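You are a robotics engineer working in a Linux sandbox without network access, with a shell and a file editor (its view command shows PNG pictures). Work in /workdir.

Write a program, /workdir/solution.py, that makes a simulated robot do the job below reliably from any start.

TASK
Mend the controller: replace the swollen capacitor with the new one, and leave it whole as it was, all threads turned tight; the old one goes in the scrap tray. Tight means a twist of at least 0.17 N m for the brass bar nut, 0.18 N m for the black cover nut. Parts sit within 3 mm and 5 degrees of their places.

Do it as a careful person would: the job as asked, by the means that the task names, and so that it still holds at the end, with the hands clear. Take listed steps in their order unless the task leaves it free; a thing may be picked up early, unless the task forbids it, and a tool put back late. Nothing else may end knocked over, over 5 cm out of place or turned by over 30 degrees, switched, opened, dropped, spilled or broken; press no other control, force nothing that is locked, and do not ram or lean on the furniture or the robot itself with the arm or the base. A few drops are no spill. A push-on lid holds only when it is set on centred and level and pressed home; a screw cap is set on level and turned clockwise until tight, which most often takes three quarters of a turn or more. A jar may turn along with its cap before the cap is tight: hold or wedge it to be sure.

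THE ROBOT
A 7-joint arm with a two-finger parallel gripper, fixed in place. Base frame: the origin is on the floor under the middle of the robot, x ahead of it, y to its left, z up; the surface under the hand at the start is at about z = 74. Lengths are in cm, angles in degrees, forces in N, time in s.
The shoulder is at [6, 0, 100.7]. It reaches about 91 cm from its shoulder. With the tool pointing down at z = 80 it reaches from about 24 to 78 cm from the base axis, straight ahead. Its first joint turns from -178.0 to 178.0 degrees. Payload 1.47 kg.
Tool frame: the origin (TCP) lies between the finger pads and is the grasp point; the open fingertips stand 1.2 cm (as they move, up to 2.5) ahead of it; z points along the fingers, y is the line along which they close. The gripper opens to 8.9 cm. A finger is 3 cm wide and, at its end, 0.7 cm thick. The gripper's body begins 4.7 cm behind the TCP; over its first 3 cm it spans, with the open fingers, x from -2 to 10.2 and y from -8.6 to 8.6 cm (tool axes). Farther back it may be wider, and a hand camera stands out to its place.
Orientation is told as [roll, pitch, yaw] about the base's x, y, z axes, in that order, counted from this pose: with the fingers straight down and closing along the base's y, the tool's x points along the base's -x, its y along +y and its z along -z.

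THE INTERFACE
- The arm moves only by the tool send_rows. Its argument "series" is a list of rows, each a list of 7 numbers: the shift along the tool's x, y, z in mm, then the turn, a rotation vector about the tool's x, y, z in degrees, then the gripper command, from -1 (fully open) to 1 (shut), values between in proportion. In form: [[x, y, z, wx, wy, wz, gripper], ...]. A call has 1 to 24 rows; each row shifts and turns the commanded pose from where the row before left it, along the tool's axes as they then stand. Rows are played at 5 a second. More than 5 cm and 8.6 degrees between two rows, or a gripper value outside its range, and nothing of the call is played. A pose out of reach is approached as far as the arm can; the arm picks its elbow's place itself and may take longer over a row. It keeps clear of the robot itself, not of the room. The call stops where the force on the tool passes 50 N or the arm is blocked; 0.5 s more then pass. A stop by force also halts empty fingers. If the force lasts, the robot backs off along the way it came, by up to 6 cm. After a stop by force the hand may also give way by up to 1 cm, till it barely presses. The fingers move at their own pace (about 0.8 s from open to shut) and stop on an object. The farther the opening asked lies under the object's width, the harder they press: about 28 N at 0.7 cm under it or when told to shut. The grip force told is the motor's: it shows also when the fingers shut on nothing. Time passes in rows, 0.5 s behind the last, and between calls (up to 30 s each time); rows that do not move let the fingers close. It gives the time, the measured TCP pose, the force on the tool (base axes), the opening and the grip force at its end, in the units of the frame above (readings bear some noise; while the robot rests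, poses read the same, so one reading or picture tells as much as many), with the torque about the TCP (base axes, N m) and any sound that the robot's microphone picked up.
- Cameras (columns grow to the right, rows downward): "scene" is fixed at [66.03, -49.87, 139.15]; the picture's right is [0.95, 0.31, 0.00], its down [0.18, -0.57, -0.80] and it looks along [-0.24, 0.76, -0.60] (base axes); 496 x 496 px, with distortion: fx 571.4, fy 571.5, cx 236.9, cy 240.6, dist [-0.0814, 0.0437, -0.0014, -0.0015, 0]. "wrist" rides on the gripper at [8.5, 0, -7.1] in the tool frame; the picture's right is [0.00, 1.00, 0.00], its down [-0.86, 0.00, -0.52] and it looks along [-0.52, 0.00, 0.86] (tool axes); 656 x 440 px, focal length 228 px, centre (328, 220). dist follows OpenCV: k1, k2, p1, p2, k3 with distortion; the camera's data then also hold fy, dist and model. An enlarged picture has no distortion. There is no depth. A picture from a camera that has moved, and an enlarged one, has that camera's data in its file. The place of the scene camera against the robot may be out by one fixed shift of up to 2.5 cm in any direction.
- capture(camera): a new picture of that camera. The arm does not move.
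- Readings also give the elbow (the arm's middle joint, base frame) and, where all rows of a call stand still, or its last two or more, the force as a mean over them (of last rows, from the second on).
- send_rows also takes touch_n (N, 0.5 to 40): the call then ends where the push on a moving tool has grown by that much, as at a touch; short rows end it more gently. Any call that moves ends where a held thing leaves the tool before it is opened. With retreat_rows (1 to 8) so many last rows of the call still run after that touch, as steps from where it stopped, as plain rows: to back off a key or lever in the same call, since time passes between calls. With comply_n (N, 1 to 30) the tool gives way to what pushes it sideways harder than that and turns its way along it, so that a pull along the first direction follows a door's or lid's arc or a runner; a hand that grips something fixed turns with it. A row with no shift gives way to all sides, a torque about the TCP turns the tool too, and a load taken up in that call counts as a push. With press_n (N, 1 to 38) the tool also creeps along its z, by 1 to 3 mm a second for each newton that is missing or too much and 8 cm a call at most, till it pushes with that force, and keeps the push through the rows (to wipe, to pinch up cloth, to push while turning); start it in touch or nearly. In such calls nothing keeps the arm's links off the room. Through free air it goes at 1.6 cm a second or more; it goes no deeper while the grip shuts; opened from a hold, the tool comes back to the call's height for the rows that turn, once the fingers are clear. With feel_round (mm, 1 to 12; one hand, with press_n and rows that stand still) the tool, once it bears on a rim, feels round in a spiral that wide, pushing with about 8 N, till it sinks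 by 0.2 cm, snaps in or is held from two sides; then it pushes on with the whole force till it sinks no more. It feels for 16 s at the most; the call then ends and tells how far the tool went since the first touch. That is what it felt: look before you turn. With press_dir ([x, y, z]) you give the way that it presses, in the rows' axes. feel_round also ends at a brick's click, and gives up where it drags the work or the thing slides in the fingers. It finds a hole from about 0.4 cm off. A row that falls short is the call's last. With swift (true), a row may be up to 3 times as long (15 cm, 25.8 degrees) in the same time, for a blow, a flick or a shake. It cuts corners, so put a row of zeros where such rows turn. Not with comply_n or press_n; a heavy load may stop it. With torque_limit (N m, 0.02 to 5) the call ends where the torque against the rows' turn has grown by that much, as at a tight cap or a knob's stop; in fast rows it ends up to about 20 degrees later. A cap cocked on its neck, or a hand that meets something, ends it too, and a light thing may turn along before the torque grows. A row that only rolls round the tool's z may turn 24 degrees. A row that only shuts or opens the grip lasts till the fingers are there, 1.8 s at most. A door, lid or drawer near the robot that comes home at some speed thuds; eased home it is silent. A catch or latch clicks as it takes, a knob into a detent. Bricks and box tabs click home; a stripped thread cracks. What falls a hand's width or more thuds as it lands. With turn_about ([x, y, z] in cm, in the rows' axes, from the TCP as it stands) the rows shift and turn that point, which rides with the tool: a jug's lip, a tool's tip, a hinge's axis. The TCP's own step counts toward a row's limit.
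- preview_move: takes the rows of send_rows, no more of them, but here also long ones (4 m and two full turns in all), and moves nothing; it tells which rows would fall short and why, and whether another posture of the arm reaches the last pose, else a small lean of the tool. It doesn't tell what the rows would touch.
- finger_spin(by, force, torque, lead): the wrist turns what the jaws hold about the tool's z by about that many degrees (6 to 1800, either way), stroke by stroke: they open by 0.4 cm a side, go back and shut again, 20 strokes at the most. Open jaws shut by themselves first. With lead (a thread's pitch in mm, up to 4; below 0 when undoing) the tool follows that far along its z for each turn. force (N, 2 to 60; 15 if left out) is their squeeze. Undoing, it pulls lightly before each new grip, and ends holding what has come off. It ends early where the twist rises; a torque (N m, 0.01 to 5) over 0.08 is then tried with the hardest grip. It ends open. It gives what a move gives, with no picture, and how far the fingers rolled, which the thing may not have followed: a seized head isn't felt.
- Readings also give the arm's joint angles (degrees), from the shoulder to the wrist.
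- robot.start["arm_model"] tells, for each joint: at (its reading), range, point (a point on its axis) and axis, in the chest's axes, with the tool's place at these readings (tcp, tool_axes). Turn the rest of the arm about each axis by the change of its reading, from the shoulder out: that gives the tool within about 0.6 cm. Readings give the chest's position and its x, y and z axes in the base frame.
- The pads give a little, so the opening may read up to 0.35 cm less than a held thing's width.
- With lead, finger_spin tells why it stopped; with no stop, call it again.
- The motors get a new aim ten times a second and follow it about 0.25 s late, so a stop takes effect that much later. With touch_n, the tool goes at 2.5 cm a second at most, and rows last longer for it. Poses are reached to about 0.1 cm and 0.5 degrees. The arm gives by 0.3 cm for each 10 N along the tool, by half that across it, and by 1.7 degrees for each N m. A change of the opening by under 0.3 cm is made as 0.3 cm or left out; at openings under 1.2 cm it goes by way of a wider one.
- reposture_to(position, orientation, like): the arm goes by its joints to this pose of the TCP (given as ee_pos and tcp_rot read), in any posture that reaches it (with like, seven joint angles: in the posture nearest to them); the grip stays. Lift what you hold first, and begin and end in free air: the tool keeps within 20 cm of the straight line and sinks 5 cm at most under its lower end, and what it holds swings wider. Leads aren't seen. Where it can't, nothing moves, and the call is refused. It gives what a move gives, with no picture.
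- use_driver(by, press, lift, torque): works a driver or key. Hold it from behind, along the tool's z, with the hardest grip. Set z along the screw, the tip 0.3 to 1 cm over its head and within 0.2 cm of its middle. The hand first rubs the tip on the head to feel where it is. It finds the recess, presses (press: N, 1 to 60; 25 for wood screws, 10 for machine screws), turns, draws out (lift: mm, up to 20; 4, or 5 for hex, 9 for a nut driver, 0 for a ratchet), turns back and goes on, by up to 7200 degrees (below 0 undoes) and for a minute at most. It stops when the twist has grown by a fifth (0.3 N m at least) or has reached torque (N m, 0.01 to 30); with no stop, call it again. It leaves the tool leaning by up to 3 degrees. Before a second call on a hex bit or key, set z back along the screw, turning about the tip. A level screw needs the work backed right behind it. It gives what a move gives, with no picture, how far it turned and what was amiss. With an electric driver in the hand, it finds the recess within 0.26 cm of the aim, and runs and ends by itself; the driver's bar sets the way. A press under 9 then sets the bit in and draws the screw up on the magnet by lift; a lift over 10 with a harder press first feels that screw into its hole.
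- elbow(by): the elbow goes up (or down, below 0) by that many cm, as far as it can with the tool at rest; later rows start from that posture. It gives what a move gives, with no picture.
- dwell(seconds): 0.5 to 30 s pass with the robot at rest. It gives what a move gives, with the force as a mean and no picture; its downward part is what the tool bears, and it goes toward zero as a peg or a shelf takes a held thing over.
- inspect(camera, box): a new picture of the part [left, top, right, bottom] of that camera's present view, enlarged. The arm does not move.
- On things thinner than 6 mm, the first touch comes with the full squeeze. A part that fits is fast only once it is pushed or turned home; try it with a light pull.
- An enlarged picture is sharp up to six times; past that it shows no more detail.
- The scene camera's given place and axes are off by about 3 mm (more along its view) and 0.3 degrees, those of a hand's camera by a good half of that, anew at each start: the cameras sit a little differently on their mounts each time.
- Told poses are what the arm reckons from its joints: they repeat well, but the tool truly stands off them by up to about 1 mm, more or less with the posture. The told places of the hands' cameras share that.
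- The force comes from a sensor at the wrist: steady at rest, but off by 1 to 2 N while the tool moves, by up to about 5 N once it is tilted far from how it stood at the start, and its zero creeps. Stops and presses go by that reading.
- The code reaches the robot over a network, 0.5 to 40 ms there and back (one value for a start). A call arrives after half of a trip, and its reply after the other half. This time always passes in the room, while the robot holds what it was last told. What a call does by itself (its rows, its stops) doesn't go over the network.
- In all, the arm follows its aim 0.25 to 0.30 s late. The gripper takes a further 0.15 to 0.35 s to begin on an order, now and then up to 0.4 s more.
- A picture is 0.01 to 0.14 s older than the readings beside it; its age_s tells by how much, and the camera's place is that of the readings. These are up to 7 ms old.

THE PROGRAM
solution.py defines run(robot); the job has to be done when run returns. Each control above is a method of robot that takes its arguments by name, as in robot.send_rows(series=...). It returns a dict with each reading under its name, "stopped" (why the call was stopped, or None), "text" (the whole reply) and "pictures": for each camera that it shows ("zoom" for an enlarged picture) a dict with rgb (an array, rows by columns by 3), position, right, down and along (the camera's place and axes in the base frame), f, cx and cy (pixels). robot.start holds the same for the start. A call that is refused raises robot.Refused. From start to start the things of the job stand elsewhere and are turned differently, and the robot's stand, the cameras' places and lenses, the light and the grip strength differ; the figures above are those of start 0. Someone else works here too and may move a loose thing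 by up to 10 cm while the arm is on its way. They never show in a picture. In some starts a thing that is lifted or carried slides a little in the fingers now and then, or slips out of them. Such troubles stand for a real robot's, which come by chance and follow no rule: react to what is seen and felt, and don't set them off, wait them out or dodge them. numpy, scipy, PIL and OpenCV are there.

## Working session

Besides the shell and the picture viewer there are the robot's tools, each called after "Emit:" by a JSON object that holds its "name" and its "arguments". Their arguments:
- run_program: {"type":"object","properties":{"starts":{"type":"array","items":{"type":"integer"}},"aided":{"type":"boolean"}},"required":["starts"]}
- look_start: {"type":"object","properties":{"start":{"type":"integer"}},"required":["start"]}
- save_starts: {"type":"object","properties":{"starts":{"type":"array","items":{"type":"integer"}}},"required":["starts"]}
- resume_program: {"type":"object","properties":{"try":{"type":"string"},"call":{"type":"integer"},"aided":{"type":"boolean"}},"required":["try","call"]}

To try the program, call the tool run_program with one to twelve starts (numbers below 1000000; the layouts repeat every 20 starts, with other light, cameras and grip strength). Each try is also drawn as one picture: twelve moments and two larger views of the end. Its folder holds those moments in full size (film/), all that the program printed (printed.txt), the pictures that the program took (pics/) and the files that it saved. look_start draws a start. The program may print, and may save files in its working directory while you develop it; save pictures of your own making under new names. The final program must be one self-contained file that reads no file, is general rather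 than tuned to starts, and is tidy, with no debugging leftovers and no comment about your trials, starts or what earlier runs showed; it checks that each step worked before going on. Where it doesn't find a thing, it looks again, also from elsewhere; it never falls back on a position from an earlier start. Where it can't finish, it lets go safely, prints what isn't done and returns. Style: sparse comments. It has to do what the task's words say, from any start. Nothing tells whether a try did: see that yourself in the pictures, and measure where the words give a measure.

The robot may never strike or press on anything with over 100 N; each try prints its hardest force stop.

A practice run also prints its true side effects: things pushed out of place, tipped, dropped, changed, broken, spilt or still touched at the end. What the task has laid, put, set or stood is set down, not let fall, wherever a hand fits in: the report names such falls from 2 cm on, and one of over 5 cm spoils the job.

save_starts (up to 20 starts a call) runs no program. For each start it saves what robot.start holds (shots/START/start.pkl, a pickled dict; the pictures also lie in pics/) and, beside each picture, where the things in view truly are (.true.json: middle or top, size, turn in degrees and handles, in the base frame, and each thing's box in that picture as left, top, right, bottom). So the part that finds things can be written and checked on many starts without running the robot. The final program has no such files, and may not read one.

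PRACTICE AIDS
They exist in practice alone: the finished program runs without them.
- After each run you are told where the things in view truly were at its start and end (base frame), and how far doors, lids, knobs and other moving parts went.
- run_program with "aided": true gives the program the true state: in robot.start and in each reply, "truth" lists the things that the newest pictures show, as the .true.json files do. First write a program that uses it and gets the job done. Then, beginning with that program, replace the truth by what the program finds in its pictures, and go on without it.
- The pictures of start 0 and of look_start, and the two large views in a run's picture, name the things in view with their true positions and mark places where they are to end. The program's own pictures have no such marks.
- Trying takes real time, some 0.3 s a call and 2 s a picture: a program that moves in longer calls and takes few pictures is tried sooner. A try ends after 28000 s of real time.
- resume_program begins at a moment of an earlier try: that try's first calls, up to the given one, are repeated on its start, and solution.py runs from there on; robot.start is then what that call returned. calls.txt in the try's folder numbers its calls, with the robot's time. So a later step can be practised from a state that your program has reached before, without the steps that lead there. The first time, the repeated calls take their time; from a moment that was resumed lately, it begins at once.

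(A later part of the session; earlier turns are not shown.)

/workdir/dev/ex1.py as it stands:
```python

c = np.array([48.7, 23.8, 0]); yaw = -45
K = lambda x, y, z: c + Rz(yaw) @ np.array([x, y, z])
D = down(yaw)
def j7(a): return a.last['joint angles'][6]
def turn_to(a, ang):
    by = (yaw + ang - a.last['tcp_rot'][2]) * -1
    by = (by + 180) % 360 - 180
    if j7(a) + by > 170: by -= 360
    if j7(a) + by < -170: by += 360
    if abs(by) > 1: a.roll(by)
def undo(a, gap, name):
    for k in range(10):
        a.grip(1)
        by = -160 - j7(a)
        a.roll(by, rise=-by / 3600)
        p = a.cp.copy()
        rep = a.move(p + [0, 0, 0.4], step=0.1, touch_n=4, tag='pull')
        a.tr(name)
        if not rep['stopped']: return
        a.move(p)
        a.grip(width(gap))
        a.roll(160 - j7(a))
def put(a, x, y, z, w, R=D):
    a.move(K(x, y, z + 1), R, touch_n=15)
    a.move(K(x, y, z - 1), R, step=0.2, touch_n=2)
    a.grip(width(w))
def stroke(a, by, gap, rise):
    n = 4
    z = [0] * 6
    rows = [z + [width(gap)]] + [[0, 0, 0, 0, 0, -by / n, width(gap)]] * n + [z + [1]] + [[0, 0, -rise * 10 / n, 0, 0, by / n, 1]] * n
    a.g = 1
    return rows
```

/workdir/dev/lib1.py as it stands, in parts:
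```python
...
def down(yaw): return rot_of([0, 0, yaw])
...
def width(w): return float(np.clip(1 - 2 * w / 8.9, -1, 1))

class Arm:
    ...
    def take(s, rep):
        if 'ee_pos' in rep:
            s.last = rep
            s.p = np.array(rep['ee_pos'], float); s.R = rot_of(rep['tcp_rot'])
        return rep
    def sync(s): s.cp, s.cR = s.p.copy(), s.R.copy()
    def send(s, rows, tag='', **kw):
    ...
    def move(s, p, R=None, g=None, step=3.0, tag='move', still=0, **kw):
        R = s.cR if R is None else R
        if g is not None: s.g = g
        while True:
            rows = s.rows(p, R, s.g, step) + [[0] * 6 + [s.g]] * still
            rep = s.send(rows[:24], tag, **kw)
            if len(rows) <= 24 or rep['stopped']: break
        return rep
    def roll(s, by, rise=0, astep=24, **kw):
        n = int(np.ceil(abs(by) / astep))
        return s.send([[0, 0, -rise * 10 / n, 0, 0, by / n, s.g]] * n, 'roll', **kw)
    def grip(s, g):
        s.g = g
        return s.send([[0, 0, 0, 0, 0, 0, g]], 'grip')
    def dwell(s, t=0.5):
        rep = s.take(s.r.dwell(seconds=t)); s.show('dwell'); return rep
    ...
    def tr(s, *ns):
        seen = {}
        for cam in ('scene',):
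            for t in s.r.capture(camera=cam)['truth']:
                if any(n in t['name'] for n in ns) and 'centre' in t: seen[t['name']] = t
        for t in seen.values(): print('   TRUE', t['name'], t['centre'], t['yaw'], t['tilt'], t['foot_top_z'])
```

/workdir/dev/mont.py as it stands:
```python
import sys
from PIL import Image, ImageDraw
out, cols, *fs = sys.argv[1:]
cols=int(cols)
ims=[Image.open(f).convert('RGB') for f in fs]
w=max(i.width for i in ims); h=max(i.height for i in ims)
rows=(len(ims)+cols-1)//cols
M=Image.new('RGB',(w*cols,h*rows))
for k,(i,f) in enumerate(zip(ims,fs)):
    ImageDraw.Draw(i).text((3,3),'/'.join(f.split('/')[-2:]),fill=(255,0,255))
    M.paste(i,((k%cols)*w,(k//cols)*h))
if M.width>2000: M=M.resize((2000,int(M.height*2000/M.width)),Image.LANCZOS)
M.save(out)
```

```bash
cd /workdir; cat dev/lib1.py dev/ex1.py > solution.py; cat >> solution.py <<'EOF'
def run(robot):
    a = Arm(robot)
    z = [0] * 6
    for lim in (0.15, 0.1, 0.1):
        rep = a.send([[0, 0, 0, 0, 0, 5, 1]] * 16, 'lim', torque_limit=lim)
        print(rep['text'])
        T = []
        for k in range(8):
            rep = a.take(robot.dwell(seconds=0.5)); T.append(rep['ft_torque'][2])
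        print('dwell .5', T, np.mean(T))
        T = []
        for k in range(3):
            rep = a.take(robot.dwell(seconds=2)); T.append(rep['ft_torque'][2])
        print('dwell 2', T, np.mean(T))
        T = []
        for k in range(8):
            rep = robot.inspect(camera='wrist', box=[0, 0, 10, 10]); T.append(rep.get('ft_torque', [0, 0, 9])[2])
        print('inspect', T, np.mean(T), list(rep))
        a.tr('black')
    print(rep['text'])
    a.grip(width(4.0))
    a.dwell()
    rep = a.take(robot.finger_spin(by=60, torque=0.25, force=30, lead=1)); print(rep['text']); a.sync()
    a.tr('black')
    a.grip(1)
    for k in range(14):
        rep = a.send([[0, 0, 0, 0, 0, -3, 1]] + [z + [1]] * 1, 'back')
    a.tr('black')
EOF
```

```text
(no output)
```

Emit:
{"name": "resume_program", "arguments": {"try": "011_start0", "call": 306, "aided": true}}

```text
start 0: the program ran to its end; ended at 673 s after 83 calls; force stops 0; side effects: cover knob is still touched; picture: runs/013_start0/film.png
truly, at the start (base frame, cm): new capacitor middle [68.2, 10.6, 77.5], turned 45.0 degrees; controller cover middle [48.7, 23.8, 81.1], turned -45.0 degrees; black cover nut middle [52.6, 19.9, 85.5], turned -45.0 degrees; scrap tray top [58.6, -0.9, 75.3], turned -45.0 degrees; blue kit board middle [45.8, 22.4, 76.0], turned -45.0 degrees; controller chassis middle [48.7, 23.8, 80.1], turned -45.0 degrees
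truly, at the end (base frame, cm): controller cover middle [48.7, 23.9, 81.1], turned -45.0 degrees; black cover nut middle [52.6, 19.9, 85.5], turned 11.0 degrees; swollen capacitor middle [58.8, -1.1, 77.6], turned 45.0 degrees; scrap tray top [58.6, -0.9, 75.3], turned -45.0 degrees; controller chassis middle [48.7, 23.8, 80.1], turned -45.0 degrees; blue kit board middle [45.9, 22.4, 76.0], turned -45.0 degrees; scrap tray middle [58.6, -0.9, 76.6], turned -45.0 degrees; controller leaflet middle [66.1, 43.1, 87.3], turned -50.0 degrees
00.7]
chest axes: [[1.0, 0.0, 0.0], [0.0, 1.0, 0.0], [0.0, 0.0, 1.0]]
fingers rolled: 20.0
strokes: 2
stopped: the twist at the wrist rose to the torque asked for
   TRUE black cover nut [52.6, 19.9, 85.5] -31.0 0 [84.5, 86.5]
grip t 659.4 [52.6, 19.96, 87.02] [0.0, 0.0, -74.0] err [0.1 0.  0.1] [0. 0. 0.] F [0.39, 0.42, 0.61] T [-0.35, 0.33, 0.01] w 3.08 28.1 j7 -80.1 
back t 660.3 [52.59, 19.96, 87.01] [0.0, 0.0, -70.9] err [0. 0. 0.] [0.  0.  0.1] F [-0.8, 0.2, -0.1] T [0.24, -0.4, -0.1] w 3.08 27.9 j7 -83.1 
back t 661.3 [52.59, 19.97, 87.01] [0.0, 0.0, -68.1] err [0.  0.1 0. ] [ 0.   0.  -0.1] F [-0.9, -0.6, 2.7] T [-0.21, 0.45, -0.11] w 3.08 27.6 j7 -85.8 
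back t 662.2 [52.59, 19.96, 87.01] [-0.1, 0.0, -64.8] err [0. 0. 0.] [-0.   0.1  0.2] F [-2.2, -0.8, 1.6] T [0.21, -0.29, -0.1] w 3.08 27.7 j7 -89.0 
back t 663.2 [52.59, 19.96, 87.01] [0.0, 0.0, -61.9] err [0. 0. 0.] [0.  0.  0.1] F [1.8, 1.7, -0.1] T [-0.46, 0.37, 0.0] w 3.08 28.0 j7 -91.9 
back t 664.1 [52.59, 19.96, 87.01] [0.0, 0.0, -59.0] err [0. 0. 0.] [ 0.  0. -0.] F [1.2, 0.6, 0.9] T [-0.41, 0.38, 0.0] w 3.08 28.0 j7 -94.7 
back t 665.1 [52.59, 19.96, 87.02] [0.0, 0.0, -56.0] err [0.  0.  0.1] [0. 0. 0.] F [0.8, 0.8, 0.2] T [0.0, -0.17, -0.04] w 3.08 28.2 j7 -97.6 
back t 666.0 [52.59, 19.96, 87.02] [0.0, 0.0, -53.0] err [0.  0.  0.1] [0. 0. 0.] F [1.2, 0.2, 0.0] T [0.13, -0.04, -0.05] w 3.08 28.3 j7 -100.5 
back t 667.0 [52.59, 19.96, 87.02] [0.0, 0.0, -49.8] err [0.  0.  0.1] [0.  0.  0.2] F [0.0, 0.5, 0.1] T [-0.1, 0.02, 0.03] w 3.08 28.1 j7 -103.6 
back t 667.9 [52.59, 19.96, 87.02] [0.0, 0.0, -46.7] err [0.  0.  0.1] [0.  0.  0.3] F [0.4, 0.4, 0.1] T [-0.06, 0.06, 0.0] w 3.08 28.2 j7 -106.6 
back t 668.9 [52.59, 19.96, 87.02] [0.0, 0.0, -44.1] err [0.  0.  0.1] [ 0.   0.  -0.1] F [0.5, 0.3, 0.2] T [-0.07, 0.08, -0.02] w 3.08 27.7 j7 -109.2 
back t 669.8 [52.59, 19.96, 87.02] [0.0, 0.0, -41.0] err [0.  0.  0.1] [0. 0. 0.] F [0.4, 0.3, 0.0] T [-0.05, 0.05, -0.02] w 3.08 28.1 j7 -112.1 
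back t 670.8 [52.59, 19.96, 87.02] [0.0, 0.0, -37.9] err [0.  0.  0.1] [0.  0.  0.1] F [0.4, 0.5, 0.0] T [-0.07, 0.05, -0.02] w 3.08 28.2 j7 -115.2 
back t 671.7 [52.59, 19.96, 87.02] [0.0, 0.0, -35.0] err [0.  0.  0.1] [0. 0. 0.] F [0.4, 0.5, 0.0] T [-0.06, 0.06, -0.03] w 3.08 27.7 j7 -118.0 
back t 672.7 [52.59, 19.96, 87.02] [0.0, 0.0, -32.1] err [0.  0.  0.1] [ 0.   0.  -0.1] F [0.5, 0.5, 0.1] T [-0.06, 0.07, -0.01] w 3.08 27.3 j7 -120.8 
   TRUE black cover nut [52.6, 19.9, 85.5] 11.0 0 [84.5, 86.5]
```

```bash
cd /workdir; cat runs/013_start0/printed.txt | sed -e 's/\[52[^]]*\]//; s/err \[[^]]*\]//' | cut -c1-250
```

```text
lim t 593.1  [0.0, 0.0, -38.3]  [0. 0. 0.] F [0.6, 0.4, 0.2] T [-0.05, 0.09, -0.03] w 3.08 27.7 j7 -114.8 stopped in row 3: the torque grew by the amount asked; the c
time_s: 593.1
ee_pos: 
tcp_rot: [0.0, 0.0, -38.3]
force: [0.6, 0.4, 0.2]
ft_torque: [-0.05, 0.09, -0.03]
grip_width: 3.08
finger_force: 27.7
joint angles: [8.2, 14.1, 15.8, 116.8, -5.1, 49.8, -114.8]
elbow: [17.71, 3.1, 127.88]
joints allow a turn about the tool's z of: [300.0, -60.0]
chest position: [0.0, 0.01, 100.7]
chest axes: [[1.0, 0.0, 0.0], [0.0, 1.0, 0.0], [0.0, 0.0, 1.0]]
stopped in row 3: the torque grew by the amount asked; the commanded pose is now the measured one
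dwell .5 [-0.02, -0.02, -0.02, -0.02, -0.02, -0.02, -0.02, -0.02] -0.02
dwell 2 [-0.01, -0.02, -0.01] -0.013333333333333334
inspect [9, 9, 9, 9, 9, 9, 9, 9] 9.0 ['stopped', 'text', '16.00 times; it has an f, cx and cy of its own', 'truth', 'pictures']
   TRUE black cover nut  5.0 0 [84.5, 86.5]
lim t 609.8  [0.0, 0.0, -41.6]  [0. 0. 0.] F [0.5, 0.9, 0.1] T [-0.04, 0.11, -0.03] w 3.08 28.2 j7 -111.7 stopped in row 3: the torque grew by the amount asked; the c
time_s: 609.8
ee_pos: 
tcp_rot: [0.0, 0.0, -41.6]
force: [0.5, 0.9, 0.1]
ft_torque: [-0.04, 0.11, -0.03]
grip_width: 3.08
finger_force: 28.2
joint angles: [8.4, 14.0, 15.5, 116.8, -4.9, 49.8, -111.7]
elbow: [17.71, 3.21, 127.9]
joints allow a turn about the tool's z of: [300.0, -70.0]
chest position: [0.0, 0.01, 100.7]
chest axes: [[1.0, 0.0, 0.0], [0.0, 1.0, 0.0], [0.0, 0.0, 1.0]]
stopped in row 3: the torque grew by the amount asked; the commanded pose is now the measured one
dwell .5 [-0.02, -0.02, -0.02, -0.02, -0.02, -0.03, -0.02, -0.02] -0.021249999999999998
dwell 2 [-0.03, -0.01, -0.03] -0.023333333333333334
inspect [9, 9, 9, 9, 9, 9, 9, 9] 9.0 ['stopped', 'text', '16.00 times; it has an f, cx and cy of its own', 'truth', 'pictures']
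   TRUE black cover nut  2.0 0 [84.5, 86.5]
lim t 626.5  [0.0, 0.0, -45.5]  [0. 0. 0.] F [0.9, 0.4, 0.1] T [0.0, 0.05, -0.04] w 3.08 28.0 j7 -107.9 stopped in row 3: the torque grew by the amount asked; the c
time_s: 626.5
ee_pos: 
tcp_rot: [0.0, 0.0, -45.5]
force: [0.9, 0.4, 0.1]
ft_torque: [0.0, 0.05, -0.04]
grip_width: 3.08
finger_force: 28.0
joint angles: [8.8, 14.0, 15.2, 116.8, -4.8, 49.8, -107.9]
elbow: [17.71, 3.21, 127.9]
joints allow a turn about the tool's z of: [290.0, -70.0]
chest position: [0.0, 0.01, 100.7]
chest axes: [[1.0, 0.0, 0.0], [0.0, 1.0, 0.0], [0.0, 0.0, 1.0]]
stopped in row 3: the torque grew by the amount asked; the commanded pose is now the measured one
dwell .5 [-0.04, -0.03, -0.03, -0.03, -0.02, -0.03, -0.03, -0.02] -0.02875
dwell 2 [-0.03, -0.03, -0.03] -0.03
inspect [9, 9, 9, 9, 9, 9, 9, 9] 9.0 ['stopped', 'text', '16.00 times; it has an f, cx and cy of its own', 'truth', 'pictures']
   TRUE black cover nut  -2.0 0 [84.5, 86.5]
16.00 times; it has an f, cx and cy of its own
grip t 643.4  [0.0, 0.0, -45.4]  [0.  0.  0.1] F [0.42, 0.48, 0.02] T [-0.07, 0.05, 0.0] w 3.96 0.0 j7 -108.0 
dwell t 644.4  [0.0, 0.0, -45.4]  [0.  0.  0.1] F [0.41, 0.47, 0.0] T [-0.06, 0.05, -0.01] w 3.96 0.1 j7 -108.0 
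time_s: 657.7
ee_pos: 
tcp_rot: [0.0, 0.0, -74.0]
force: [0.5, 0.4, 0.0]
mean force: [0.43, 0.48, 0.06]
ft_torque: [-0.07, 0.07, -0.01]
grip_width: 4.6
finger_force: 0.0
joint angles: [11.5, 13.9, 12.3, 116.8, -3.8, 49.8, -80.1]
elbow: [17.5, 3.51, 127.89]
chest position: [0.0, 0.01, 100.7]
chest axes: [[1.0, 0.0, 0.0], [0.0, 1.0, 0.0], [0.0, 0.0, 1.0]]
fingers rolled: 20.0
strokes: 2
stopped: the twist at the wrist rose to the torque asked for
   TRUE black cover nut  -31.0 0 [84.5, 86.5]
grip t 659.4  [0.0, 0.0, -74.0]  [0. 0. 0.] F [0.39, 0.42, 0.61] T [-0.35, 0.33, 0.01] w 3.08 28.1 j7 -80.1 
back t 660.3  [0.0, 0.0, -70.9]  [0.  0.  0.1] F [-0.8, 0.2, -0.1] T [0.24, -0.4, -0.1] w 3.08 27.9 j7 -83.1 
back t 661.3  [0.0, 0.0, -68.1]  [ 0.   0.  -0.1] F [-0.9, -0.6, 2.7] T [-0.21, 0.45, -0.11] w 3.08 27.6 j7 -85.8 
back t 662.2  [-0.1, 0.0, -64.8]  [-0.   0.1  0.2] F [-2.2, -0.8, 1.6] T [0.21, -0.29, -0.1] w 3.08 27.7 j7 -89.0 
back t 663.2  [0.0, 0.0, -61.9]  [0.  0.  0.1] F [1.8, 1.7, -0.1] T [-0.46, 0.37, 0.0] w 3.08 28.0 j7 -91.9 
back t 664.1  [0.0, 0.0, -59.0]  [ 0.  0. -0.] F [1.2, 0.6, 0.9] T [-0.41, 0.38, 0.0] w 3.08 28.0 j7 -94.7 
back t 665.1  [0.0, 0.0, -56.0]  [0. 0. 0.] F [0.8, 0.8, 0.2] T [0.0, -0.17, -0.04] w 3.08 28.2 j7 -97.6 
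back t 666.0  [0.0, 0.0, -53.0]  [0. 0. 0.] F [1.2, 0.2, 0.0] T [0.13, -0.04, -0.05] w 3.08 28.3 j7 -100.5 
back t 667.0  [0.0, 0.0, -49.8]  [0.  0.  0.2] F [0.0, 0.5, 0.1] T [-0.1, 0.02, 0.03] w 3.08 28.1 j7 -103.6 
back t 667.9  [0.0, 0.0, -46.7]  [0.  0.  0.3] F [0.4, 0.4, 0.1] T [-0.06, 0.06, 0.0] w 3.08 28.2 j7 -106.6 
back t 668.9  [0.0, 0.0, -44.1]  [ 0.   0.  -0.1] F [0.5, 0.3, 0.2] T [-0.07, 0.08, -0.02] w 3.08 27.7 j7 -109.2 
back t 669.8  [0.0, 0.0, -41.0]  [0. 0. 0.] F [0.4, 0.3, 0.0] T [-0.05, 0.05, -0.02] w 3.08 28.1 j7 -112.1 
back t 670.8  [0.0, 0.0, -37.9]  [0.  0.  0.1] F [0.4, 0.5, 0.0] T [-0.07, 0.05, -0.02] w 3.08 28.2 j7 -115.2 
back t 671.7  [0.0, 0.0, -35.0]  [0. 0. 0.] F [0.4, 0.5, 0.0] T [-0.06, 0.06, -0.03] w 3.08 27.7 j7 -118.0 
back t 672.7  [0.0, 0.0, -32.1]  [ 0.   0.  -0.1] F [0.5, 0.5, 0.1] T [-0.06, 0.07, -0.01] w 3.08 27.3 j7 -120.8 
   TRUE black cover nut  11.0 0 [84.5, 86.5]
```

```bash
cd /workdir; cat dev/lib1.py dev/ex1.py > solution.py; cat >> solution.py <<'EOF'
def run(robot):
    a = Arm(robot)
    z = [0] * 6
    def sample(n=12):
        T = []
        for k in range(n):
            rep = a.take(robot.dwell(seconds=0.5)); T.append(rep['ft_torque'][2])
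        print('   dwell', a.last['tcp_rot'][2], T, np.mean(T).round(3))
    # brass nut, gripped
    a.cp = K(-2.2, -5.7, a.p[2]); a.cp[:2] = a.p[:2]; a.cR = down(a.last['tcp_rot'][2])
    for k in range(14):
        a.grip(width(3.1))
        a.cp[2] = a.p[2] = 83.75
        a.roll(a.last['tcp_rot'][2] % 360 - (yaw - 48) % 360)
        a.grip(1)
        hit = False
        for j in range(6):
            rep = a.send([[0, 0, 0.04, 0, 0, 14, 1]], 'turn')
            if abs(rep['ft_torque'][2]) > 0.06: hit = True
            if hit: sample(); a.tr('brass')
        a.tr('brass', 'chassis')
        if hit:
            n = globals().get('n', 0) + 1; globals()['n'] = n
            if n == 2: break
    print(rep['text'])
    a.grip(width(3.1))
    a.move(a.cp + [0, 0, 10])
EOF
```

```text
(no output)
```

Emit:
{"name": "resume_program", "arguments": {"try": "011_start0", "call": 238, "aided": true}}

```text
start 0: the program ran to its end; ended at 691 s after 258 calls; force stops 0; side effects: none; picture: runs/014_start0/film.png
truly, at the start (base frame, cm): new capacitor middle [68.2, 10.6, 77.5], turned 45.0 degrees; controller cover middle [48.7, 23.8, 81.1], turned -45.0 degrees; black cover nut middle [52.6, 19.9, 85.5], turned -45.0 degrees; scrap tray top [58.6, -0.9, 75.3], turned -45.0 degrees; blue kit board middle [45.8, 22.4, 76.0], turned -45.0 degrees; controller chassis middle [48.7, 23.8, 80.1], turned -45.0 degrees
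truly, at the end (base frame, cm): new capacitor middle [45.2, 25.2, 78.1], turned 45.0 degrees; red clamp bar middle [46.2, 24.4, 81.4], turned -45.0 degrees; controller cover middle [30.9, 41.5, 80.5], turned -45.0 degrees; brass bar nut middle [43.1, 21.3, 81.7], turned 2.0 degrees; black cover nut middle [25.3, 28.8, 75.9], turned -56.0 degrees; swollen capacitor middle [58.8, -1.1, 77.5], turned 45.0 degrees; scrap tray top [58.6, -0.9, 75.3], turned -45.0 degrees; controller chassis middle [48.7, 23.8, 80.1], turned -45.0 degrees; blue kit board middle [45.9, 22.4, 76.0], turned -45.0 degrees; scrap tray middle [58.6, -0.9, 76.6], turned -45.0 degrees; controller leaflet middle [66.1, 43.1, 87.3], turned -50.0 degrees
, 0.14, 0.16, 0.09, 0.07, 0.06] 0.117
   TRUE brass bar nut [43.1, 21.3, 81.7] 2.0 0 [80.8, 82.5]
turn t 624.5 [43.13, 21.33, 83.66] [0.0, -0.2, -121.0] err [-0.1  0.2 -0.8] [-0.2  0.1 -0. ] F [0.4, 0.1, 0.1] T [-0.07, 0.07, 0.15] w 2.48 27.7 j7 -27.6 
   dwell -121.3 [0.03, 0.1, -0.03, 0.01, -0.05, -0.04, -0.01, -0.07, 0.04, -0.08, 0.04, -0.08] -0.012
   TRUE brass bar nut [43.1, 21.3, 81.7] 2.0 0 [80.8, 82.5]
turn t 637.3 [43.09, 21.29, 83.66] [0.0, -0.2, -134.5] err [-0.5 -0.2 -0.8] [-0.1  0.1  0.5] F [-0.3, -1.0, 0.7] T [-0.11, 0.0, 0.27] w 2.44 27.7 j7 -14.2 
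   dwell -134.8 [0.1, 0.12, 0.1, 0.05, 0.04, 0.05, 0.05, 0.04, 0.05, 0.06, 0.08, 0.09] 0.069
   TRUE brass bar nut [43.1, 21.3, 81.7] 2.0 0 [80.8, 82.5]
turn t 650.1 [43.14, 21.34, 83.66] [0.0, -0.2, -148.9] err [ 0.   0.3 -0.7] [-0.1  0.2  0.1] F [0.4, 0.4, 0.0] T [-0.04, 0.04, 0.17] w 2.48 27.9 j7 0.1 
   dwell -149.1 [0.06, 0.1, 0.15, -0.09, -0.06, -0.01, -0.02, 0.09, -0.05, -0.06, 0.08, -0.03] 0.013
   TRUE brass bar nut [43.1, 21.3, 81.7] 2.0 0 [80.8, 82.5]
turn t 663.0 [43.13, 21.34, 83.65] [0.0, -0.2, -162.5] err [-0.1  0.3 -0.8] [-0.1  0.2  0.5] F [0.6, 0.2, 0.0] T [-0.08, 0.06, 0.24] w 2.4 27.4 j7 13.5 
   dwell -162.8 [0.2, -0.04, 0.06, 0.07, 0.09, 0.03, -0.08, -0.05, -0.06, 0.05, 0.08, -0.05] 0.025
   TRUE brass bar nut [43.1, 21.3, 81.7] 2.0 0 [80.8, 82.5]
turn t 675.8 [43.14, 21.35, 83.65] [0.0, -0.1, -176.6] err [ 0.   0.4 -0.8] [-0.   0.1  0.4] F [0.2, -0.1, 0.0] T [-0.07, 0.04, 0.19] w 2.48 28.7 j7 27.5 
   dwell -176.8 [0.12, 0.14, 0.05, 0.16, 0.03, 0.11, 0.14, 0.11, 0.12, 0.12, 0.11, -0.05] 0.097
   TRUE brass bar nut [43.1, 21.3, 81.7] 2.0 0 [80.8, 82.5]
   TRUE brass bar nut [43.1, 21.3, 81.7] 2.0 0 [80.8, 82.5]
   TRUE controller chassis [48.7, 23.8, 80.1] -45.0 0 [74.9, 85.3]
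time_s: 675.8
ee_pos: [43.14, 21.35, 83.65]
tcp_rot: [0.0, -0.1, -176.6]
force: [0.2, -0.1, 0.0]
ft_torque: [-0.07, 0.04, 0.19]
grip_width: 2.48
finger_force: 28.7
joint angles: [16.2, 4.2, 13.7, 135.9, -1.4, 40.2, 27.5]
elbow: [12.6, 3.19, 129.5]
joints allow a turn about the tool's z of: [140.0, -200.0]
chest position: [0.0, 0.01, 100.7]
chest axes: [[1.0, 0.0, 0.0], [0.0, 1.0, 0.0], [0.0, 0.0, 1.0]]
grip t 689.2 [43.15, 21.35, 83.74] [0.0, -0.1, -176.8] err [0.1 0.4 0.1] [-0.   0.1  0.2] F [0.79, 0.59, -1.06] T [-0.06, 0.08, 0.0] w 3.08 0.0 j7 27.8 
move t 691.4 [43.14, 21.36, 93.57] [0.0, -0.2, -176.9] err [ 0.   0.5 -1.6] [-0.   0.2  0.1] F [0.7, 0.6, -0.1] T [-0.09, 0.09, 0.0] w 3.08 0.0 j7 25.4
```

```bash
cd /workdir; cat runs/014_start0/printed.txt | sed -e 's/err \[[^]]*\]//' | cut -c1-200
```

```text
grip t 459.9 [43.14, 21.31, 83.7] [0.1, 0.0, -141.4]  [-0.1 -0.1 -0. ] F [0.2, 0.4, 0.0] T [-0.06, 0.03, 0.0] w 3.08 0.0 j7 -7.4 
roll t 461.1 [43.13, 21.32, 83.71] [0.1, 0.0, -93.0]  [-0.  -0.1 -0. ] F [0.2, 0.4, -0.1] T [-0.06, 0.03, 0.0] w 3.08 0.1 j7 -55.7 
grip t 462.2 [43.14, 21.32, 83.71] [0.1, 0.0, -93.0]  [-0.  -0.1 -0. ] F [0.31, 0.43, 0.05] T [-0.05, 0.03, 0.0] w 2.48 28.1 j7 -55.7 
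turn t 463.0 [43.14, 21.32, 83.7] [0.1, 0.0, -107.3]  [-0.  -0.1 -0.3] F [0.2, 0.5, 0.0] T [-0.07, 0.03, 0.02] w 2.48 27.9 j7 -41.4 
turn t 463.7 [43.14, 21.32, 83.7] [0.1, 0.0, -121.0]  [-0.1 -0.1 -0. ] F [0.4, 0.6, 0.2] T [-0.07, 0.03, -0.01] w 2.48 28.0 j7 -27.8 
turn t 464.5 [43.14, 21.32, 83.69] [0.1, 0.0, -135.1]  [-0.1 -0.1 -0.1] F [0.2, 0.5, -0.1] T [-0.09, 0.02, -0.02] w 2.48 28.2 j7 -13.6 
turn t 465.2 [43.14, 21.32, 83.69] [0.1, 0.0, -149.1]  [-0.1 -0.1 -0.1] F [0.1, 0.6, 0.0] T [-0.07, 0.03, -0.03] w 2.48 28.0 j7 0.3 
turn t 466.0 [43.15, 21.32, 83.69] [0.1, 0.0, -163.0]  [-0.1 -0.  -0. ] F [0.4, 0.2, 0.0] T [-0.05, 0.03, -0.01] w 2.48 27.8 j7 14.2 
turn t 466.7 [43.15, 21.31, 83.68] [0.1, 0.0, -177.3]  [-0.1 -0.  -0.3] F [0.3, 0.2, 0.1] T [-0.06, 0.03, 0.02] w 2.48 28.1 j7 28.5 
   TRUE brass bar nut [43.1, 21.3, 81.8] -109.0 0 [81.0, 82.7]
   TRUE controller chassis [48.7, 23.8, 80.1] -45.0 0 [74.9, 85.3]
grip t 467.9 [43.15, 21.32, 83.69] [0.1, 0.0, -177.1]  [-0.1 -0.  -0.1] F [0.3, 0.35, -0.01] T [-0.07, 0.04, 0.0] w 3.04 0.1 j7 28.3 
roll t 469.2 [43.15, 21.33, 83.7] [0.1, 0.0, -92.7]  [-0.  -0.1  0.2] F [0.4, 0.5, -0.1] T [-0.07, 0.05, 0.0] w 3.04 0.1 j7 -55.9 
grip t 470.6 [43.14, 21.32, 83.69] [0.1, 0.0, -93.1]  [-0.  -0.1 -0.2] F [-0.01, 0.38, 0.03] T [-0.07, 0.03, 0.02] w 2.4 28.3 j7 -55.5 
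turn t 471.3 [43.14, 21.32, 83.69] [0.1, 0.0, -107.1]  [-0.  -0.1 -0.2] F [0.0, 0.6, 0.0] T [-0.05, 0.03, 0.0] w 2.4 28.4 j7 -41.6 
turn t 472.1 [43.14, 21.32, 83.69] [0.1, 0.0, -121.1]  [-0.1 -0.1 -0.2] F [0.3, 0.2, 0.0] T [-0.05, 0.04, -0.01] w 2.4 27.6 j7 -27.6 
turn t 472.8 [43.14, 21.32, 83.68] [0.1, 0.1, -134.9]  [ 0.  -0.1 -0. ] F [0.3, 0.2, 0.0] T [-0.05, 0.03, -0.02] w 2.4 27.6 j7 -13.8 
turn t 473.6 [43.15, 21.32, 83.68] [0.1, 0.1, -149.2]  [-0.  -0.1 -0.3] F [0.1, 0.5, 0.0] T [-0.06, 0.02, -0.03] w 2.4 27.9 j7 0.4 
turn t 474.3 [43.15, 21.32, 83.67] [0.1, 0.1, -162.9]  [-0.1 -0.1 -0. ] F [0.3, 0.5, 0.0] T [-0.08, 0.03, -0.01] w 2.4 27.6 j7 14.2 
turn t 475.1 [43.15, 21.31, 83.67] [0.1, 0.1, -177.1]  [-0.1 -0.1 -0.2] F [0.4, 0.3, 0.0] T [-0.1, 0.04, 0.0] w 2.4 28.4 j7 28.3 
   TRUE brass bar nut [43.1, 21.3, 81.8] 167.0 0 [81.0, 82.7]
   TRUE controller chassis [48.7, 23.8, 80.1] -45.0 0 [74.9, 85.3]
grip t 476.6 [43.15, 21.32, 83.67] [0.1, 0.2, -177.1]  [-0.1 -0.2 -0.2] F [0.31, 0.41, -0.05] T [-0.07, 0.04, 0.0] w 3.12 0.0 j7 28.3 
roll t 478.0 [43.16, 21.3, 83.68] [0.1, 0.2, -92.9]  [ 0.2 -0.1 -0.1] F [0.0, 0.4, 0.0] T [-0.08, 0.0, 0.0] w 3.12 0.1 j7 -56.0 
grip t 479.4 [43.14, 21.31, 83.68] [0.1, 0.2, -92.7]  [ 0.2 -0.1  0.1] F [-0.2, 0.39, 0.18] T [-0.07, 0.08, 0.02] w 2.44 28.2 j7 -56.2 
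turn t 480.1 [43.14, 21.31, 83.67] [0.1, 0.2, -106.9]  [ 0.2 -0.2 -0.1] F [-0.1, 0.6, 0.0] T [-0.07, 0.03, 0.02] w 2.44 28.3 j7 -42.0 
turn t 480.9 [43.13, 21.31, 83.67] [0.1, 0.2, -121.0]  [ 0.1 -0.2 -0.2] F [0.2, 0.7, 0.0] T [-0.09, 0.03, 0.0] w 2.44 27.9 j7 -27.8 
turn t 481.6 [43.13, 21.31, 83.67] [0.1, 0.2, -134.8]  [ 0.1 -0.2 -0. ] F [0.2, 0.4, 0.1] T [-0.07, 0.02, -0.01] w 2.44 28.1 j7 -14.0 
turn t 482.4 [43.13, 21.31, 83.66] [0.1, 0.2, -148.8]  [ 0.  -0.2 -0. ] F [0.2, 0.6, 0.2] T [-0.07, 0.05, -0.01] w 2.44 28.4 j7 -0.1 
turn t 483.1 [43.13, 21.31, 83.66] [0.1, 0.2, -162.8]  [-0.  -0.2 -0. ] F [0.2, 0.5, 0.0] T [-0.06, 0.02, 0.0] w 2.44 27.7 j7 14.0 
turn t 483.8 [43.13, 21.31, 83.65] [0.1, 0.2, -176.9]  [-0.1 -0.2 -0.1] F [0.3, 0.2, 0.0] T [-0.05, 0.01, 0.0] w 2.44 27.2 j7 28.1 
   TRUE brass bar nut [43.1, 21.3, 81.8] 83.0 0 [80.9, 82.6]
   TRUE controller chassis [48.7, 23.8, 80.1] -45.0 0 [74.9, 85.3]
grip t 485.0 [43.14, 21.31, 83.75] [0.1, 0.2, -176.9]  [-0.1 -0.2 -0.1] F [0.45, 0.57, -0.44] T [-0.08, 0.03, 0.0] w 3.12 0.1 j7 28.0 
roll t 486.5 [43.15, 21.31, 83.71] [0.1, 0.2, -92.9]  [ 0.2 -0.1 -0. ] F [0.4, 0.4, 0.1] T [-0.08, 0.05, 0.0] w 3.12 0.0 j7 -56.1 
grip t 487.6 [43.14, 21.31, 83.71] [0.1, 0.2, -92.8]  [ 0.2 -0.1  0.1] F [0.17, 0.39, 0.17] T [-0.09, 0.07, 0.02] w 2.48 28.1 j7 -56.1 
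turn t 488.4 [43.14, 21.31, 83.71] [0.1, 0.2, -107.0]  [ 0.2 -0.2 -0.1] F [0.2, 0.6, -0.1] T [-0.07, 0.03, -0.02] w 2.48 27.5 j7 -42.0 
turn t 489.1 [43.14, 21.31, 83.7] [0.1, 0.2, -120.9]  [ 0.1 -0.2 -0. ] F [0.3, 0.5, 0.0] T [-0.08, 0.03, 0.02] w 2.48 27.6 j7 -28.0 
turn t 489.8 [43.14, 21.31, 83.7] [0.1, 0.2, -135.1]  [ 0.1 -0.2 -0.2] F [0.4, 0.3, 0.2] T [-0.07, 0.06, -0.01] w 2.48 28.1 j7 -13.8 
turn t 490.6 [43.14, 21.31, 83.7] [0.1, 0.2, -148.9]  [ 0.  -0.2 -0. ] F [0.3, 0.5, 0.0] T [-0.05, 0.04, 0.03] w 2.48 28.2 j7 0.0 
turn t 491.3 [43.14, 21.3, 83.69] [0.1, 0.2, -163.3]  [-0.  -0.2 -0.4] F [0.2, 0.5, 0.2] T [-0.07, 0.02, 0.01] w 2.48 28.0 j7 14.5 
turn t 492.1 [43.14, 21.3, 83.69] [0.1, 0.2, -177.0]  [-0.1 -0.2 -0.1] F [0.3, 0.2, -0.1] T [-0.05, 0.04, -0.01] w 2.48 27.8 j7 28.2 
   TRUE brass bar nut [43.1, 21.3, 81.8] -1.0 0 [80.9, 82.6]
   TRUE controller chassis [48.7, 23.8, 80.1] -45.0 0 [74.9, 85.3]
grip t 493.6 [43.14, 21.31, 83.69] [0.1, 0.2, -177.0]  [-0.1 -0.2 -0.1] F [0.34, 0.41, -0.23] T [-0.07, 0.04, 0.0] w 3.08 0.1 j7 28.2 
roll t 494.9 [43.14, 21.31, 83.69] [0.1, 0.2, -92.9]  [ 0.2 -0.1 -0. ] F [0.3, 0.5, 0.0] T [-0.08, 0.03, 0.01] w 3.08 0.0 j7 -56.0 
grip t 496.3 [43.14, 21.31, 83.69] [0.1, 0.2, -93.0]  [ 0.2 -0.1 -0.1] F [0.26, 0.47, 0.01] T [-0.06, 0.03, 0.02] w 2.48 28.1 j7 -55.9 
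turn t 497.0 [43.14, 21.31, 83.69] [0.1, 0.2, -107.0]  [ 0.2 -0.2 -0.1] F [0.4, 0.5, 0.0] T [-0.04, 0.04, 0.01] w 2.48 27.8 j7 -41.9 
turn t 497.8 [43.14, 21.31, 83.69] [0.1, 0.2, -121.0]  [ 0.1 -0.2 -0.1] F [0.4, 0.3, 0.0] T [-0.03, 0.05, 0.03] w 2.48 28.0 j7 -27.8 
turn t 498.5 [43.14, 21.31, 83.68] [0.1, 0.2, -134.9]  [ 0.1 -0.2 -0. ] F [0.3, 0.4, -0.1] T [-0.07, 0.02, 0.01] w 2.48 27.7 j7 -14.0 
turn t 499.2 [43.14, 21.31, 83.68] [0.1, 0.2, -148.9]  [ 0.  -0.2 -0. ] F [0.1, 0.6, -0.1] T [-0.07, 0.01, 0.0] w 2.48 28.3 j7 0.1 
turn t 500.0 [43.14, 21.31, 83.67] [0.1, 0.2, -163.0]  [-0.  -0.2 -0.1] F [0.2, 0.4, 0.0] T [-0.05, 0.03, 0.01] w 2.48 28.2 j7 14.3 
turn t 500.7 [43.15, 21.3, 83.67] [0.1, 0.2, -177.0]  [-0.1 -0.2 -0.1] F [0.4, 0.2, 0.1] T [-0.05, 0.05, -0.01] w 2.48 27.7 j7 28.2 
   TRUE brass bar nut [43.1, 21.3, 81.8] -85.0 0 [80.9, 82.6]
   TRUE controller chassis [48.7, 23.8, 80.1] -45.0 0 [74.9, 85.3]
grip t 501.9 [43.15, 21.31, 83.68] [0.1, 0.2, -177.0]  [-0.1 -0.2 -0.1] F [0.33, 0.36, -0.1] T [-0.06, 0.02, 0.0] w 3.08 0.0 j7 28.2 
roll t 503.4 [43.15, 21.31, 83.68] [0.1, 0.2, -93.0]  [ 0.2 -0.1 -0.1] F [0.3, 0.3, -0.1] T [-0.05, 0.03, 0.0] w 3.08 0.1 j7 -55.9 
grip t 504.6 [43.14, 21.31, 83.68] [0.1, 0.2, -92.9]  [ 0.2 -0.1 -0. ] F [0.01, 0.31, 0.1] T [-0.07, 0.03, 0.02] w 2.48 27.6 j7 -56.0 
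turn t 505.4 [43.14, 21.31, 83.68] [0.1, 0.2, -107.2]  [ 0.2 -0.2 -0.3] F [-0.2, 0.7, -0.2] T [-0.08, -0.01, 0.01] w 2.48 28.0 j7 -41.7 
turn t 506.1 [43.14, 21.31, 83.67] [0.1, 0.2, -121.0]  [ 0.1 -0.2 -0.1] F [0.1, 0.5, 0.0] T [-0.07, 0.01, 0.01] w 2.48 28.1 j7 -27.8 
turn t 506.9 [43.14, 21.31, 83.67] [0.1, 0.1, -135.2]  [-0.  -0.1 -0.3] F [0.2, 0.3, 0.1] T [-0.08, 0.0, -0.01] w 2.48 28.2 j7 -13.6 
turn t 507.7 [43.15, 21.31, 83.67] [0.1, 0.1, -149.2]  [-0.  -0.1 -0.3] F [0.1, 0.6, 0.0] T [-0.09, 0.02, 0.02] w 2.48 28.0 j7 0.5 
turn t 508.4 [43.15, 21.31, 83.66] [0.1, 0.1, -163.3]  [-0.1 -0.1 -0.4] F [0.3, 0.4, 0.0] T [-0.07, 0.04, -0.01] w 2.48 27.9 j7 14.5 
turn t 509.2 [43.15, 21.31, 83.66] [0.1, 0.1, -176.9]  [-0.1 -0.1 -0. ] F [0.3, 0.2, 0.0] T [-0.07, 0.02, 0.02] w 2.48 28.0 j7 28.2 
   TRUE brass bar nut [43.1, 21.3, 81.7] -169.0 0 [80.9, 82.6]
   TRUE controller chassis [48.7, 23.8, 80.1] -45.0 0 [74.9, 85.3]
grip t 510.4 [43.13, 21.31, 83.71] [0.1, 0.1, -176.9]  [-0.1 -0.1 -0. ] F [0.25, 0.39, -0.07] T [-0.07, 0.01, 0.0] w 3.04 0.0 j7 28.2 
roll t 511.8 [43.14, 21.3, 83.71] [0.1, 0.1, -93.1]  [ 0.1 -0.1 -0.1] F [0.4, 0.5, 0.0] T [-0.07, 0.05, 0.01] w 3.04 0.0 j7 -55.8 
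grip t 513.2 [43.13, 21.3, 83.71] [0.1, 0.1, -92.9]  [ 0.1 -0.1  0.1] F [0.15, 0.42, 0.15] T [-0.06, 0.05, 0.0] w 2.44 27.9 j7 -55.9 
turn t 513.9 [43.13, 21.3, 83.71] [0.1, 0.1, -107.0]  [ 0.1 -0.1 -0. ] F [0.1, 0.7, 0.0] T [-0.08, 0.03, 0.01] w 2.44 27.4 j7 -41.8 
turn t 514.6 [43.13, 21.3, 83.7] [0.1, 0.1, -121.3]  [ 0.  -0.1 -0.3] F [0.2, 0.6, 0.0] T [-0.07, 0.02, 0.0] w 2.44 27.4 j7 -27.5 
turn t 515.4 [43.13, 21.3, 83.7] [0.1, 0.1, -134.9]  [ 0.  -0.1  0.1] F [0.4, 0.3, 0.0] T [-0.05, 0.04, 0.03] w 2.44 27.7 j7 -13.8 
turn t 516.1 [43.13, 21.3, 83.7] [0.1, 0.1, -149.1]  [-0.  -0.1 -0.1] F [0.2, 0.5, -0.1] T [-0.06, 0.03, -0.01] w 2.44 28.1 j7 0.3 
turn t 516.9 [43.13, 21.3, 83.69] [0.1, 0.1, -162.9]  [-0.1 -0.1  0.1] F [0.2, 0.5, 0.0] T [-0.08, 0.03, 0.03] w 2.44 27.9 j7 14.2 
turn t 517.6 [43.14, 21.31, 83.69] [0.1, 0.1, -176.9]  [-0.1 -0.1  0.1] F [0.3, 0.2, 0.0] T [-0.04, 0.02, 0.0] w 2.44 27.3 j7 28.2 
   TRUE brass bar nut [43.1, 21.3, 81.7] 107.0 0 [80.9, 82.6]
   TRUE controller chassis [48.7, 23.8, 80.1] -45.0 0 [74.9, 85.3]
grip t 519.1 [43.13, 21.31, 83.69] [0.1, 0.1, -176.9]  [-0.1 -0.1  0.1] F [0.26, 0.3, 0.08] T [-0.04, 0.02, 0.0] w 3.12 0.2 j7 28.2 
roll t 520.5 [43.14, 21.31, 83.69] [0.2, 0.1, -93.1]  [ 0.1 -0.2 -0. ] F [0.2, 0.5, 0.1] T [-0.08, 0.03, 0.0] w 3.16 0.0 j7 -55.7 
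grip t 521.6 [43.13, 21.31, 83.69] [0.2, 0.1, -93.1]  [ 0.1 -0.2 -0. ] F [0.02, 0.45, 0.12] T [-0.07, 0.05, 0.01] w 2.44 28.0 j7 -55.6 
turn t 522.4 [43.13, 21.31, 83.69] [0.2, 0.1, -107.2]  [ 0.  -0.2 -0.1] F [0.0, 0.5, 0.1] T [-0.06, 0.02, 0.0] w 2.44 27.8 j7 -41.5 
turn t 523.2 [43.14, 21.32, 83.68] [0.1, -0.3, -121.4]  [-0.3  0.1 -0.3] F [1.0, 0.9, 0.1] T [-0.1, -0.07, 0.02] w 2.44 27.5 j7 -27.1 
turn t 524.1 [43.15, 21.32, 83.68] [0.2, -0.3, -135.1]  [-0.4  0.1  0. ] F [0.1, 0.3, 0.1] T [-0.09, 0.0, 0.03] w 2.44 27.9 j7 -13.3 
turn t 524.8 [43.15, 21.32, 83.68] [0.2, -0.3, -149.1]  [-0.3  0.2  0. ] F [-0.1, 0.6, 0.1] T [-0.11, -0.01, 0.0] w 2.44 27.7 j7 0.6 
turn t 525.5 [43.14, 21.31, 83.67] [0.3, 0.1, -163.3]  [-0.3 -0.2 -0.2] F [-0.2, 0.2, 0.1] T [-0.06, -0.03, 0.03] w 2.44 28.1 j7 14.8 
turn t 526.3 [43.15, 21.3, 83.67] [0.1, 0.0, -177.1]  [-0.1 -0.  -0. ] F [0.3, -0.1, 0.2] T [0.04, 0.04, 0.05] w 2.44 27.9 j7 28.2 
   TRUE brass bar nut [43.1, 21.3, 81.7] 22.0 0 [80.8, 82.5]
   TRUE controller chassis [48.7, 23.8, 80.1] -45.0 0 [74.9, 85.3]
grip t 527.5 [43.14, 21.31, 83.67] [0.1, 0.0, -177.1]  [-0.1 -0.  -0. ] F [0.22, 0.28, 0.14] T [-0.06, 0.01, 0.0] w 3.04 0.0 j7 28.2 
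roll t 528.8 [43.16, 21.3, 83.68] [0.1, 0.1, -93.0]  [ 0.1 -0.1 -0. ] F [0.2, 0.4, 0.1] T [-0.06, 0.02, 0.0] w 3.04 0.1 j7 -55.7 
grip t 530.0 [43.14, 21.3, 83.67] [0.1, 0.0, -93.1]  [-0.  -0.1 -0.1] F [-0.08, 0.39, 0.21] T [-0.06, 0.0, 0.03] w 2.48 27.8 j7 -55.7 
turn t 530.7 [43.13, 21.3, 83.67] [0.1, 0.0, -106.7]  [-0.  -0.1  0.3] F [0.0, 0.4, 0.0] T [-0.08, 0.02, 0.25] w 2.48 27.5 j7 -42.0 
   dwell -107.0 [0.07, 0.01, 0.0, 0.0, 0.01, 0.08, 0.09, 0.12, 0.12, 0.1, 0.1, 0.04] 0.062
   TRUE brass bar nut [43.1, 21.3, 81.7] 10.0 0 [80.8, 82.5]
turn t 543.5 [43.13, 21.3, 83.67] [0.0, 0.0, -121.0]  [ 0.  0. -0.] F [0.1, 0.3, 0.2] T [-0.07, 0.03, 0.04] w 2.44 28.1 j7 -27.7 
   dwell -121.1 [-0.05, -0.12, -0.12, -0.13, -0.03, -0.01, 0.0, 0.0, -0.01, -0.04, -0.08, -0.08] -0.056
   TRUE brass bar nut [43.1, 21.3, 81.7] 10.0 0 [80.8, 82.5]
turn t 556.4 [43.17, 21.34, 83.67] [0.1, 0.0, -134.4]  [-0.1 -0.1  0.6] F [1.2, 0.6, 0.1] T [-0.07, 0.03, 0.34] w 2.44 27.9 j7 -14.3 
   dwell -134.8 [0.27, 0.21, 0.13, 0.09, 0.05, 0.07, 0.1, 0.04, 0.06, 0.03, 0.04, 0.04] 0.094
   TRUE brass bar nut [43.1, 21.3, 81.7] 4.0 0 [80.8, 82.5]
turn t 569.3 [43.14, 21.3, 83.66] [0.1, 0.0, -148.9]  [-0.1 -0.1  0.1] F [0.4, 0.4, 0.4] T [-0.06, 0.05, 0.2] w 2.48 27.7 j7 0.1 
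   dwell -149.2 [-0.01, -0.03, 0.0, -0.05, 0.08, 0.02, 0.05, 0.08, -0.05, 0.09, -0.01, 0.02] 0.016
   TRUE brass bar nut [43.1, 21.3, 81.7] 4.0 0 [80.8, 82.5]
turn t 582.1 [43.14, 21.3, 83.65] [0.0, 0.0, -162.5]  [0.  0.  0.5] F [0.4, 0.1, 0.2] T [-0.12, 0.01, 0.29] w 2.44 28.1 j7 13.5 
   dwell -162.9 [0.11, 0.13, 0.11, 0.19, 0.06, 0.07, 0.06, -0.02, 0.1, 0.15, 0.05, 0.13] 0.095
   TRUE brass bar nut [43.1, 21.3, 81.7] 3.0 0 [80.8, 82.5]
turn t 594.9 [43.15, 21.3, 83.65] [0.0, 0.1, -176.8]  [ 0.  -0.1  0.2] F [0.5, -0.1, 0.3] T [-0.08, 0.04, 0.21] w 2.48 27.8 j7 27.7 
   dwell -177.0 [0.14, 0.09, 0.05, 0.15, 0.03, 0.0, -0.01, 0.0, 0.09, -0.01, 0.06, 0.01] 0.05
   TRUE brass bar nut [43.1, 21.3, 81.7] 3.0 0 [80.8, 82.5]
   TRUE brass bar nut [43.1, 21.3, 81.7] 3.0 0 [80.8, 82.5]
   TRUE controller chassis [48.7, 23.8, 80.1] -45.0 0 [74.9, 85.3]
grip t 608.2 [43.15, 21.31, 83.65] [0.2, 0.2, -177.0]  [-0.2 -0.2 -0. ] F [0.32, 0.19, 0.16] T [-0.05, 0.06, 0.0] w 3.08 0.0 j7 28.5 
roll t 609.5 [43.18, 21.33, 83.67] [0.0, -0.1, -92.9]  [-0.1  0.   0.1] F [0.7, 0.5, 0.1] T [-0.08, 0.09, 0.01] w 3.08 0.1 j7 -55.7 
grip t 610.9 [43.13, 21.31, 83.66] [-0.1, -0.1, -93.1]  [-0.1  0.1 -0.1] F [0.05, 0.5, 0.44] T [-0.03, -0.04, 0.02] w 2.48 27.5 j7 -55.6 
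turn t 611.6 [43.11, 21.25, 83.66] [0.0, -0.2, -106.6]  [-0.2  0.1  0.4] F [-0.6, -1.3, 0.8] T [-0.11, 0.03, 0.35] w 2.44 27.4 j7 -42.1 
   dwell -106.9 [0.23, 0.15, 0.14, 0.12, 0.07, 0.06, 0.11, 0.14, 0.16, 0.09, 0.07, 0.06] 0.117
   TRUE brass bar nut [43.1, 21.3, 81.7] 2.0 0 [80.8, 82.5]
turn t 624.5 [43.13, 21.33, 83.66] [0.0, -0.2, -121.0]  [-0.2  0.1 -0. ] F [0.4, 0.1, 0.1] T [-0.07, 0.07, 0.15] w 2.48 27.7 j7 -27.6 
   dwell -121.3 [0.03, 0.1, -0.03, 0.01, -0.05, -0.04, -0.01, -0.07, 0.04, -0.08, 0.04, -0.08] -0.012
   TRUE brass bar nut [43.1, 21.3, 81.7] 2.0 0 [80.8, 82.5]
turn t 637.3 [43.09, 21.29, 83.66] [0.0, -0.2, -134.5]  [-0.1  0.1  0.5] F [-0.3, -1.0, 0.7] T [-0.11, 0.0, 0.27] w 2.44 27.7 j7 -14.2 
   dwell -134.8 [0.1, 0.12, 0.1, 0.05, 0.04, 0.05, 0.05, 0.04, 0.05, 0.06, 0.08, 0.09] 0.069
   TRUE brass bar nut [43.1, 21.3, 81.7] 2.0 0 [80.8, 82.5]
turn t 650.1 [43.14, 21.34, 83.66] [0.0, -0.2, -148.9]  [-0.1  0.2  0.1] F [0.4, 0.4, 0.0] T [-0.04, 0.04, 0.17] w 2.48 27.9 j7 0.1 
   dwell -149.1 [0.06, 0.1, 0.15, -0.09, -0.06, -0.01, -0.02, 0.09, -0.05, -0.06, 0.08, -0.03] 0.013
   TRUE brass bar nut [43.1, 21.3, 81.7] 2.0 0 [80.8, 82.5]
turn t 663.0 [43.13, 21.34, 83.65] [0.0, -0.2, -162.5]  [-0.1  0.2  0.5] F [0.6, 0.2, 0.0] T [-0.08, 0.06, 0.24] w 2.4 27.4 j7 13.5 
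   dwell -162.8 [0.2, -0.04, 0.06, 0.07, 0.09, 0.03, -0.08, -0.05, -0.06, 0.05, 0.08, -0.05] 0.025
   TRUE brass bar nut [43.1, 21.3, 81.7] 2.0 0 [80.8, 82.5]
turn t 675.8 [43.14, 21.35, 83.65] [0.0, -0.1, -176.6]  [-0.   0.1  0.4] F [0.2, -0.1, 0.0] T [-0.07, 0.04, 0.19] w 2.48 28.7 j7 27.5 
   dwell -176.8 [0.12, 0.14, 0.05, 0.16, 0.03, 0.11, 0.14, 0.11, 0.12, 0.12, 0.11, -0.05] 0.097
   TRUE brass bar nut [43.1, 21.3, 81.7] 2.0 0 [80.8, 82.5]
   TRUE brass bar nut [43.1, 21.3, 81.7] 2.0 0 [80.8, 82.5]
   TRUE controller chassis [48.7, 23.8, 80.1] -45.0 0 [74.9, 85.3]
time_s: 675.8
ee_pos: [43.14, 21.35, 83.65]
tcp_rot: [0.0, -0.1, -176.6]
force: [0.2, -0.1, 0.0]
ft_torque: [-0.07, 0.04, 0.19]
grip_width: 2.48
finger_force: 28.7
joint angles: [16.2, 4.2, 13.7, 135.9, -1.4, 40.2, 27.5]
elbow: [12.6, 3.19, 129.5]
joints allow a turn about the tool's z of: [140.0, -200.0]
chest position: [0.0, 0.01, 100.7]
chest axes: [[1.0, 0.0, 0.0], [0.0, 1.0, 0.0], [0.0, 0.0, 1.0]]
grip t 689.2 [43.15, 21.35, 83.74] [0.0, -0.1, -176.8]  [-0.   0.1  0.2] F [0.79, 0.59, -1.06] T [-0.06, 0.08, 0.0] w 3.08 0.0 j7 27.8 
move t 691.4 [43.14, 21.36, 93.57] [0.0, -0.2, -176.9]  [-0.   0.2  0.1] F [0.7, 0.6, -0.1] T [-0.09, 0.09, 0.0] w 3.08 0.0 j7 25.4 
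```

```bash
cd /workdir; for r in 002 003 004 005 008 009 010 011; do echo $r $(ls runs/${r}_start0/*.pkl | xargs -n1 basename); done; python3 dev/mont.py /tmp/m1.png 2 runs/002_start0/w1.png runs/002_start0/w2.png runs/005_start0/i1.png runs/005_start0/i2.png runs/005_start0/i3.png runs/005_start0/i4.png; grep -l -i -E "sound|crack|thud|click" runs/*/printed.txt
```

```text
002 cap_s.pkl card_s.pkl nut_s.pkl w1.pkl w1z.pkl w2.pkl w2a.pkl w2b.pkl w2c.pkl w2d.pkl w3.pkl w3z.pkl w4.pkl w4z.pkl
003 n0.pkl n0s.pkl n1.pkl n1s.pkl n2s.pkl n3.pkl n3s.pkl
004 c1.pkl c1s.pkl handle.pkl in0.pkl in0s.pkl in0z.pkl n4.pkl n5.pkl n5s.pkl n6.pkl stud.pkl
005 b0.pkl b1.pkl b1s.pkl b2.pkl b2s.pkl i0s.pkl i1.pkl i2.pkl i3.pkl i4.pkl i4b.pkl
008 b2s.pkl bar0.pkl bar1.pkl bar2.pkl bar3.pkl cap0.pkl cap0s.pkl
009 e0.pkl e0s.pkl e1.pkl e2.pkl g0.pkl g1.pkl g1s.pkl g2s.pkl g3.pkl g3z.pkl n0.pkl t0.pkl
010 b0.pkl b0s.pkl g1.pkl g3z.pkl g4s.pkl g5s.pkl
011 c0.pkl c0s.pkl c1.pkl c1s.pkl
```

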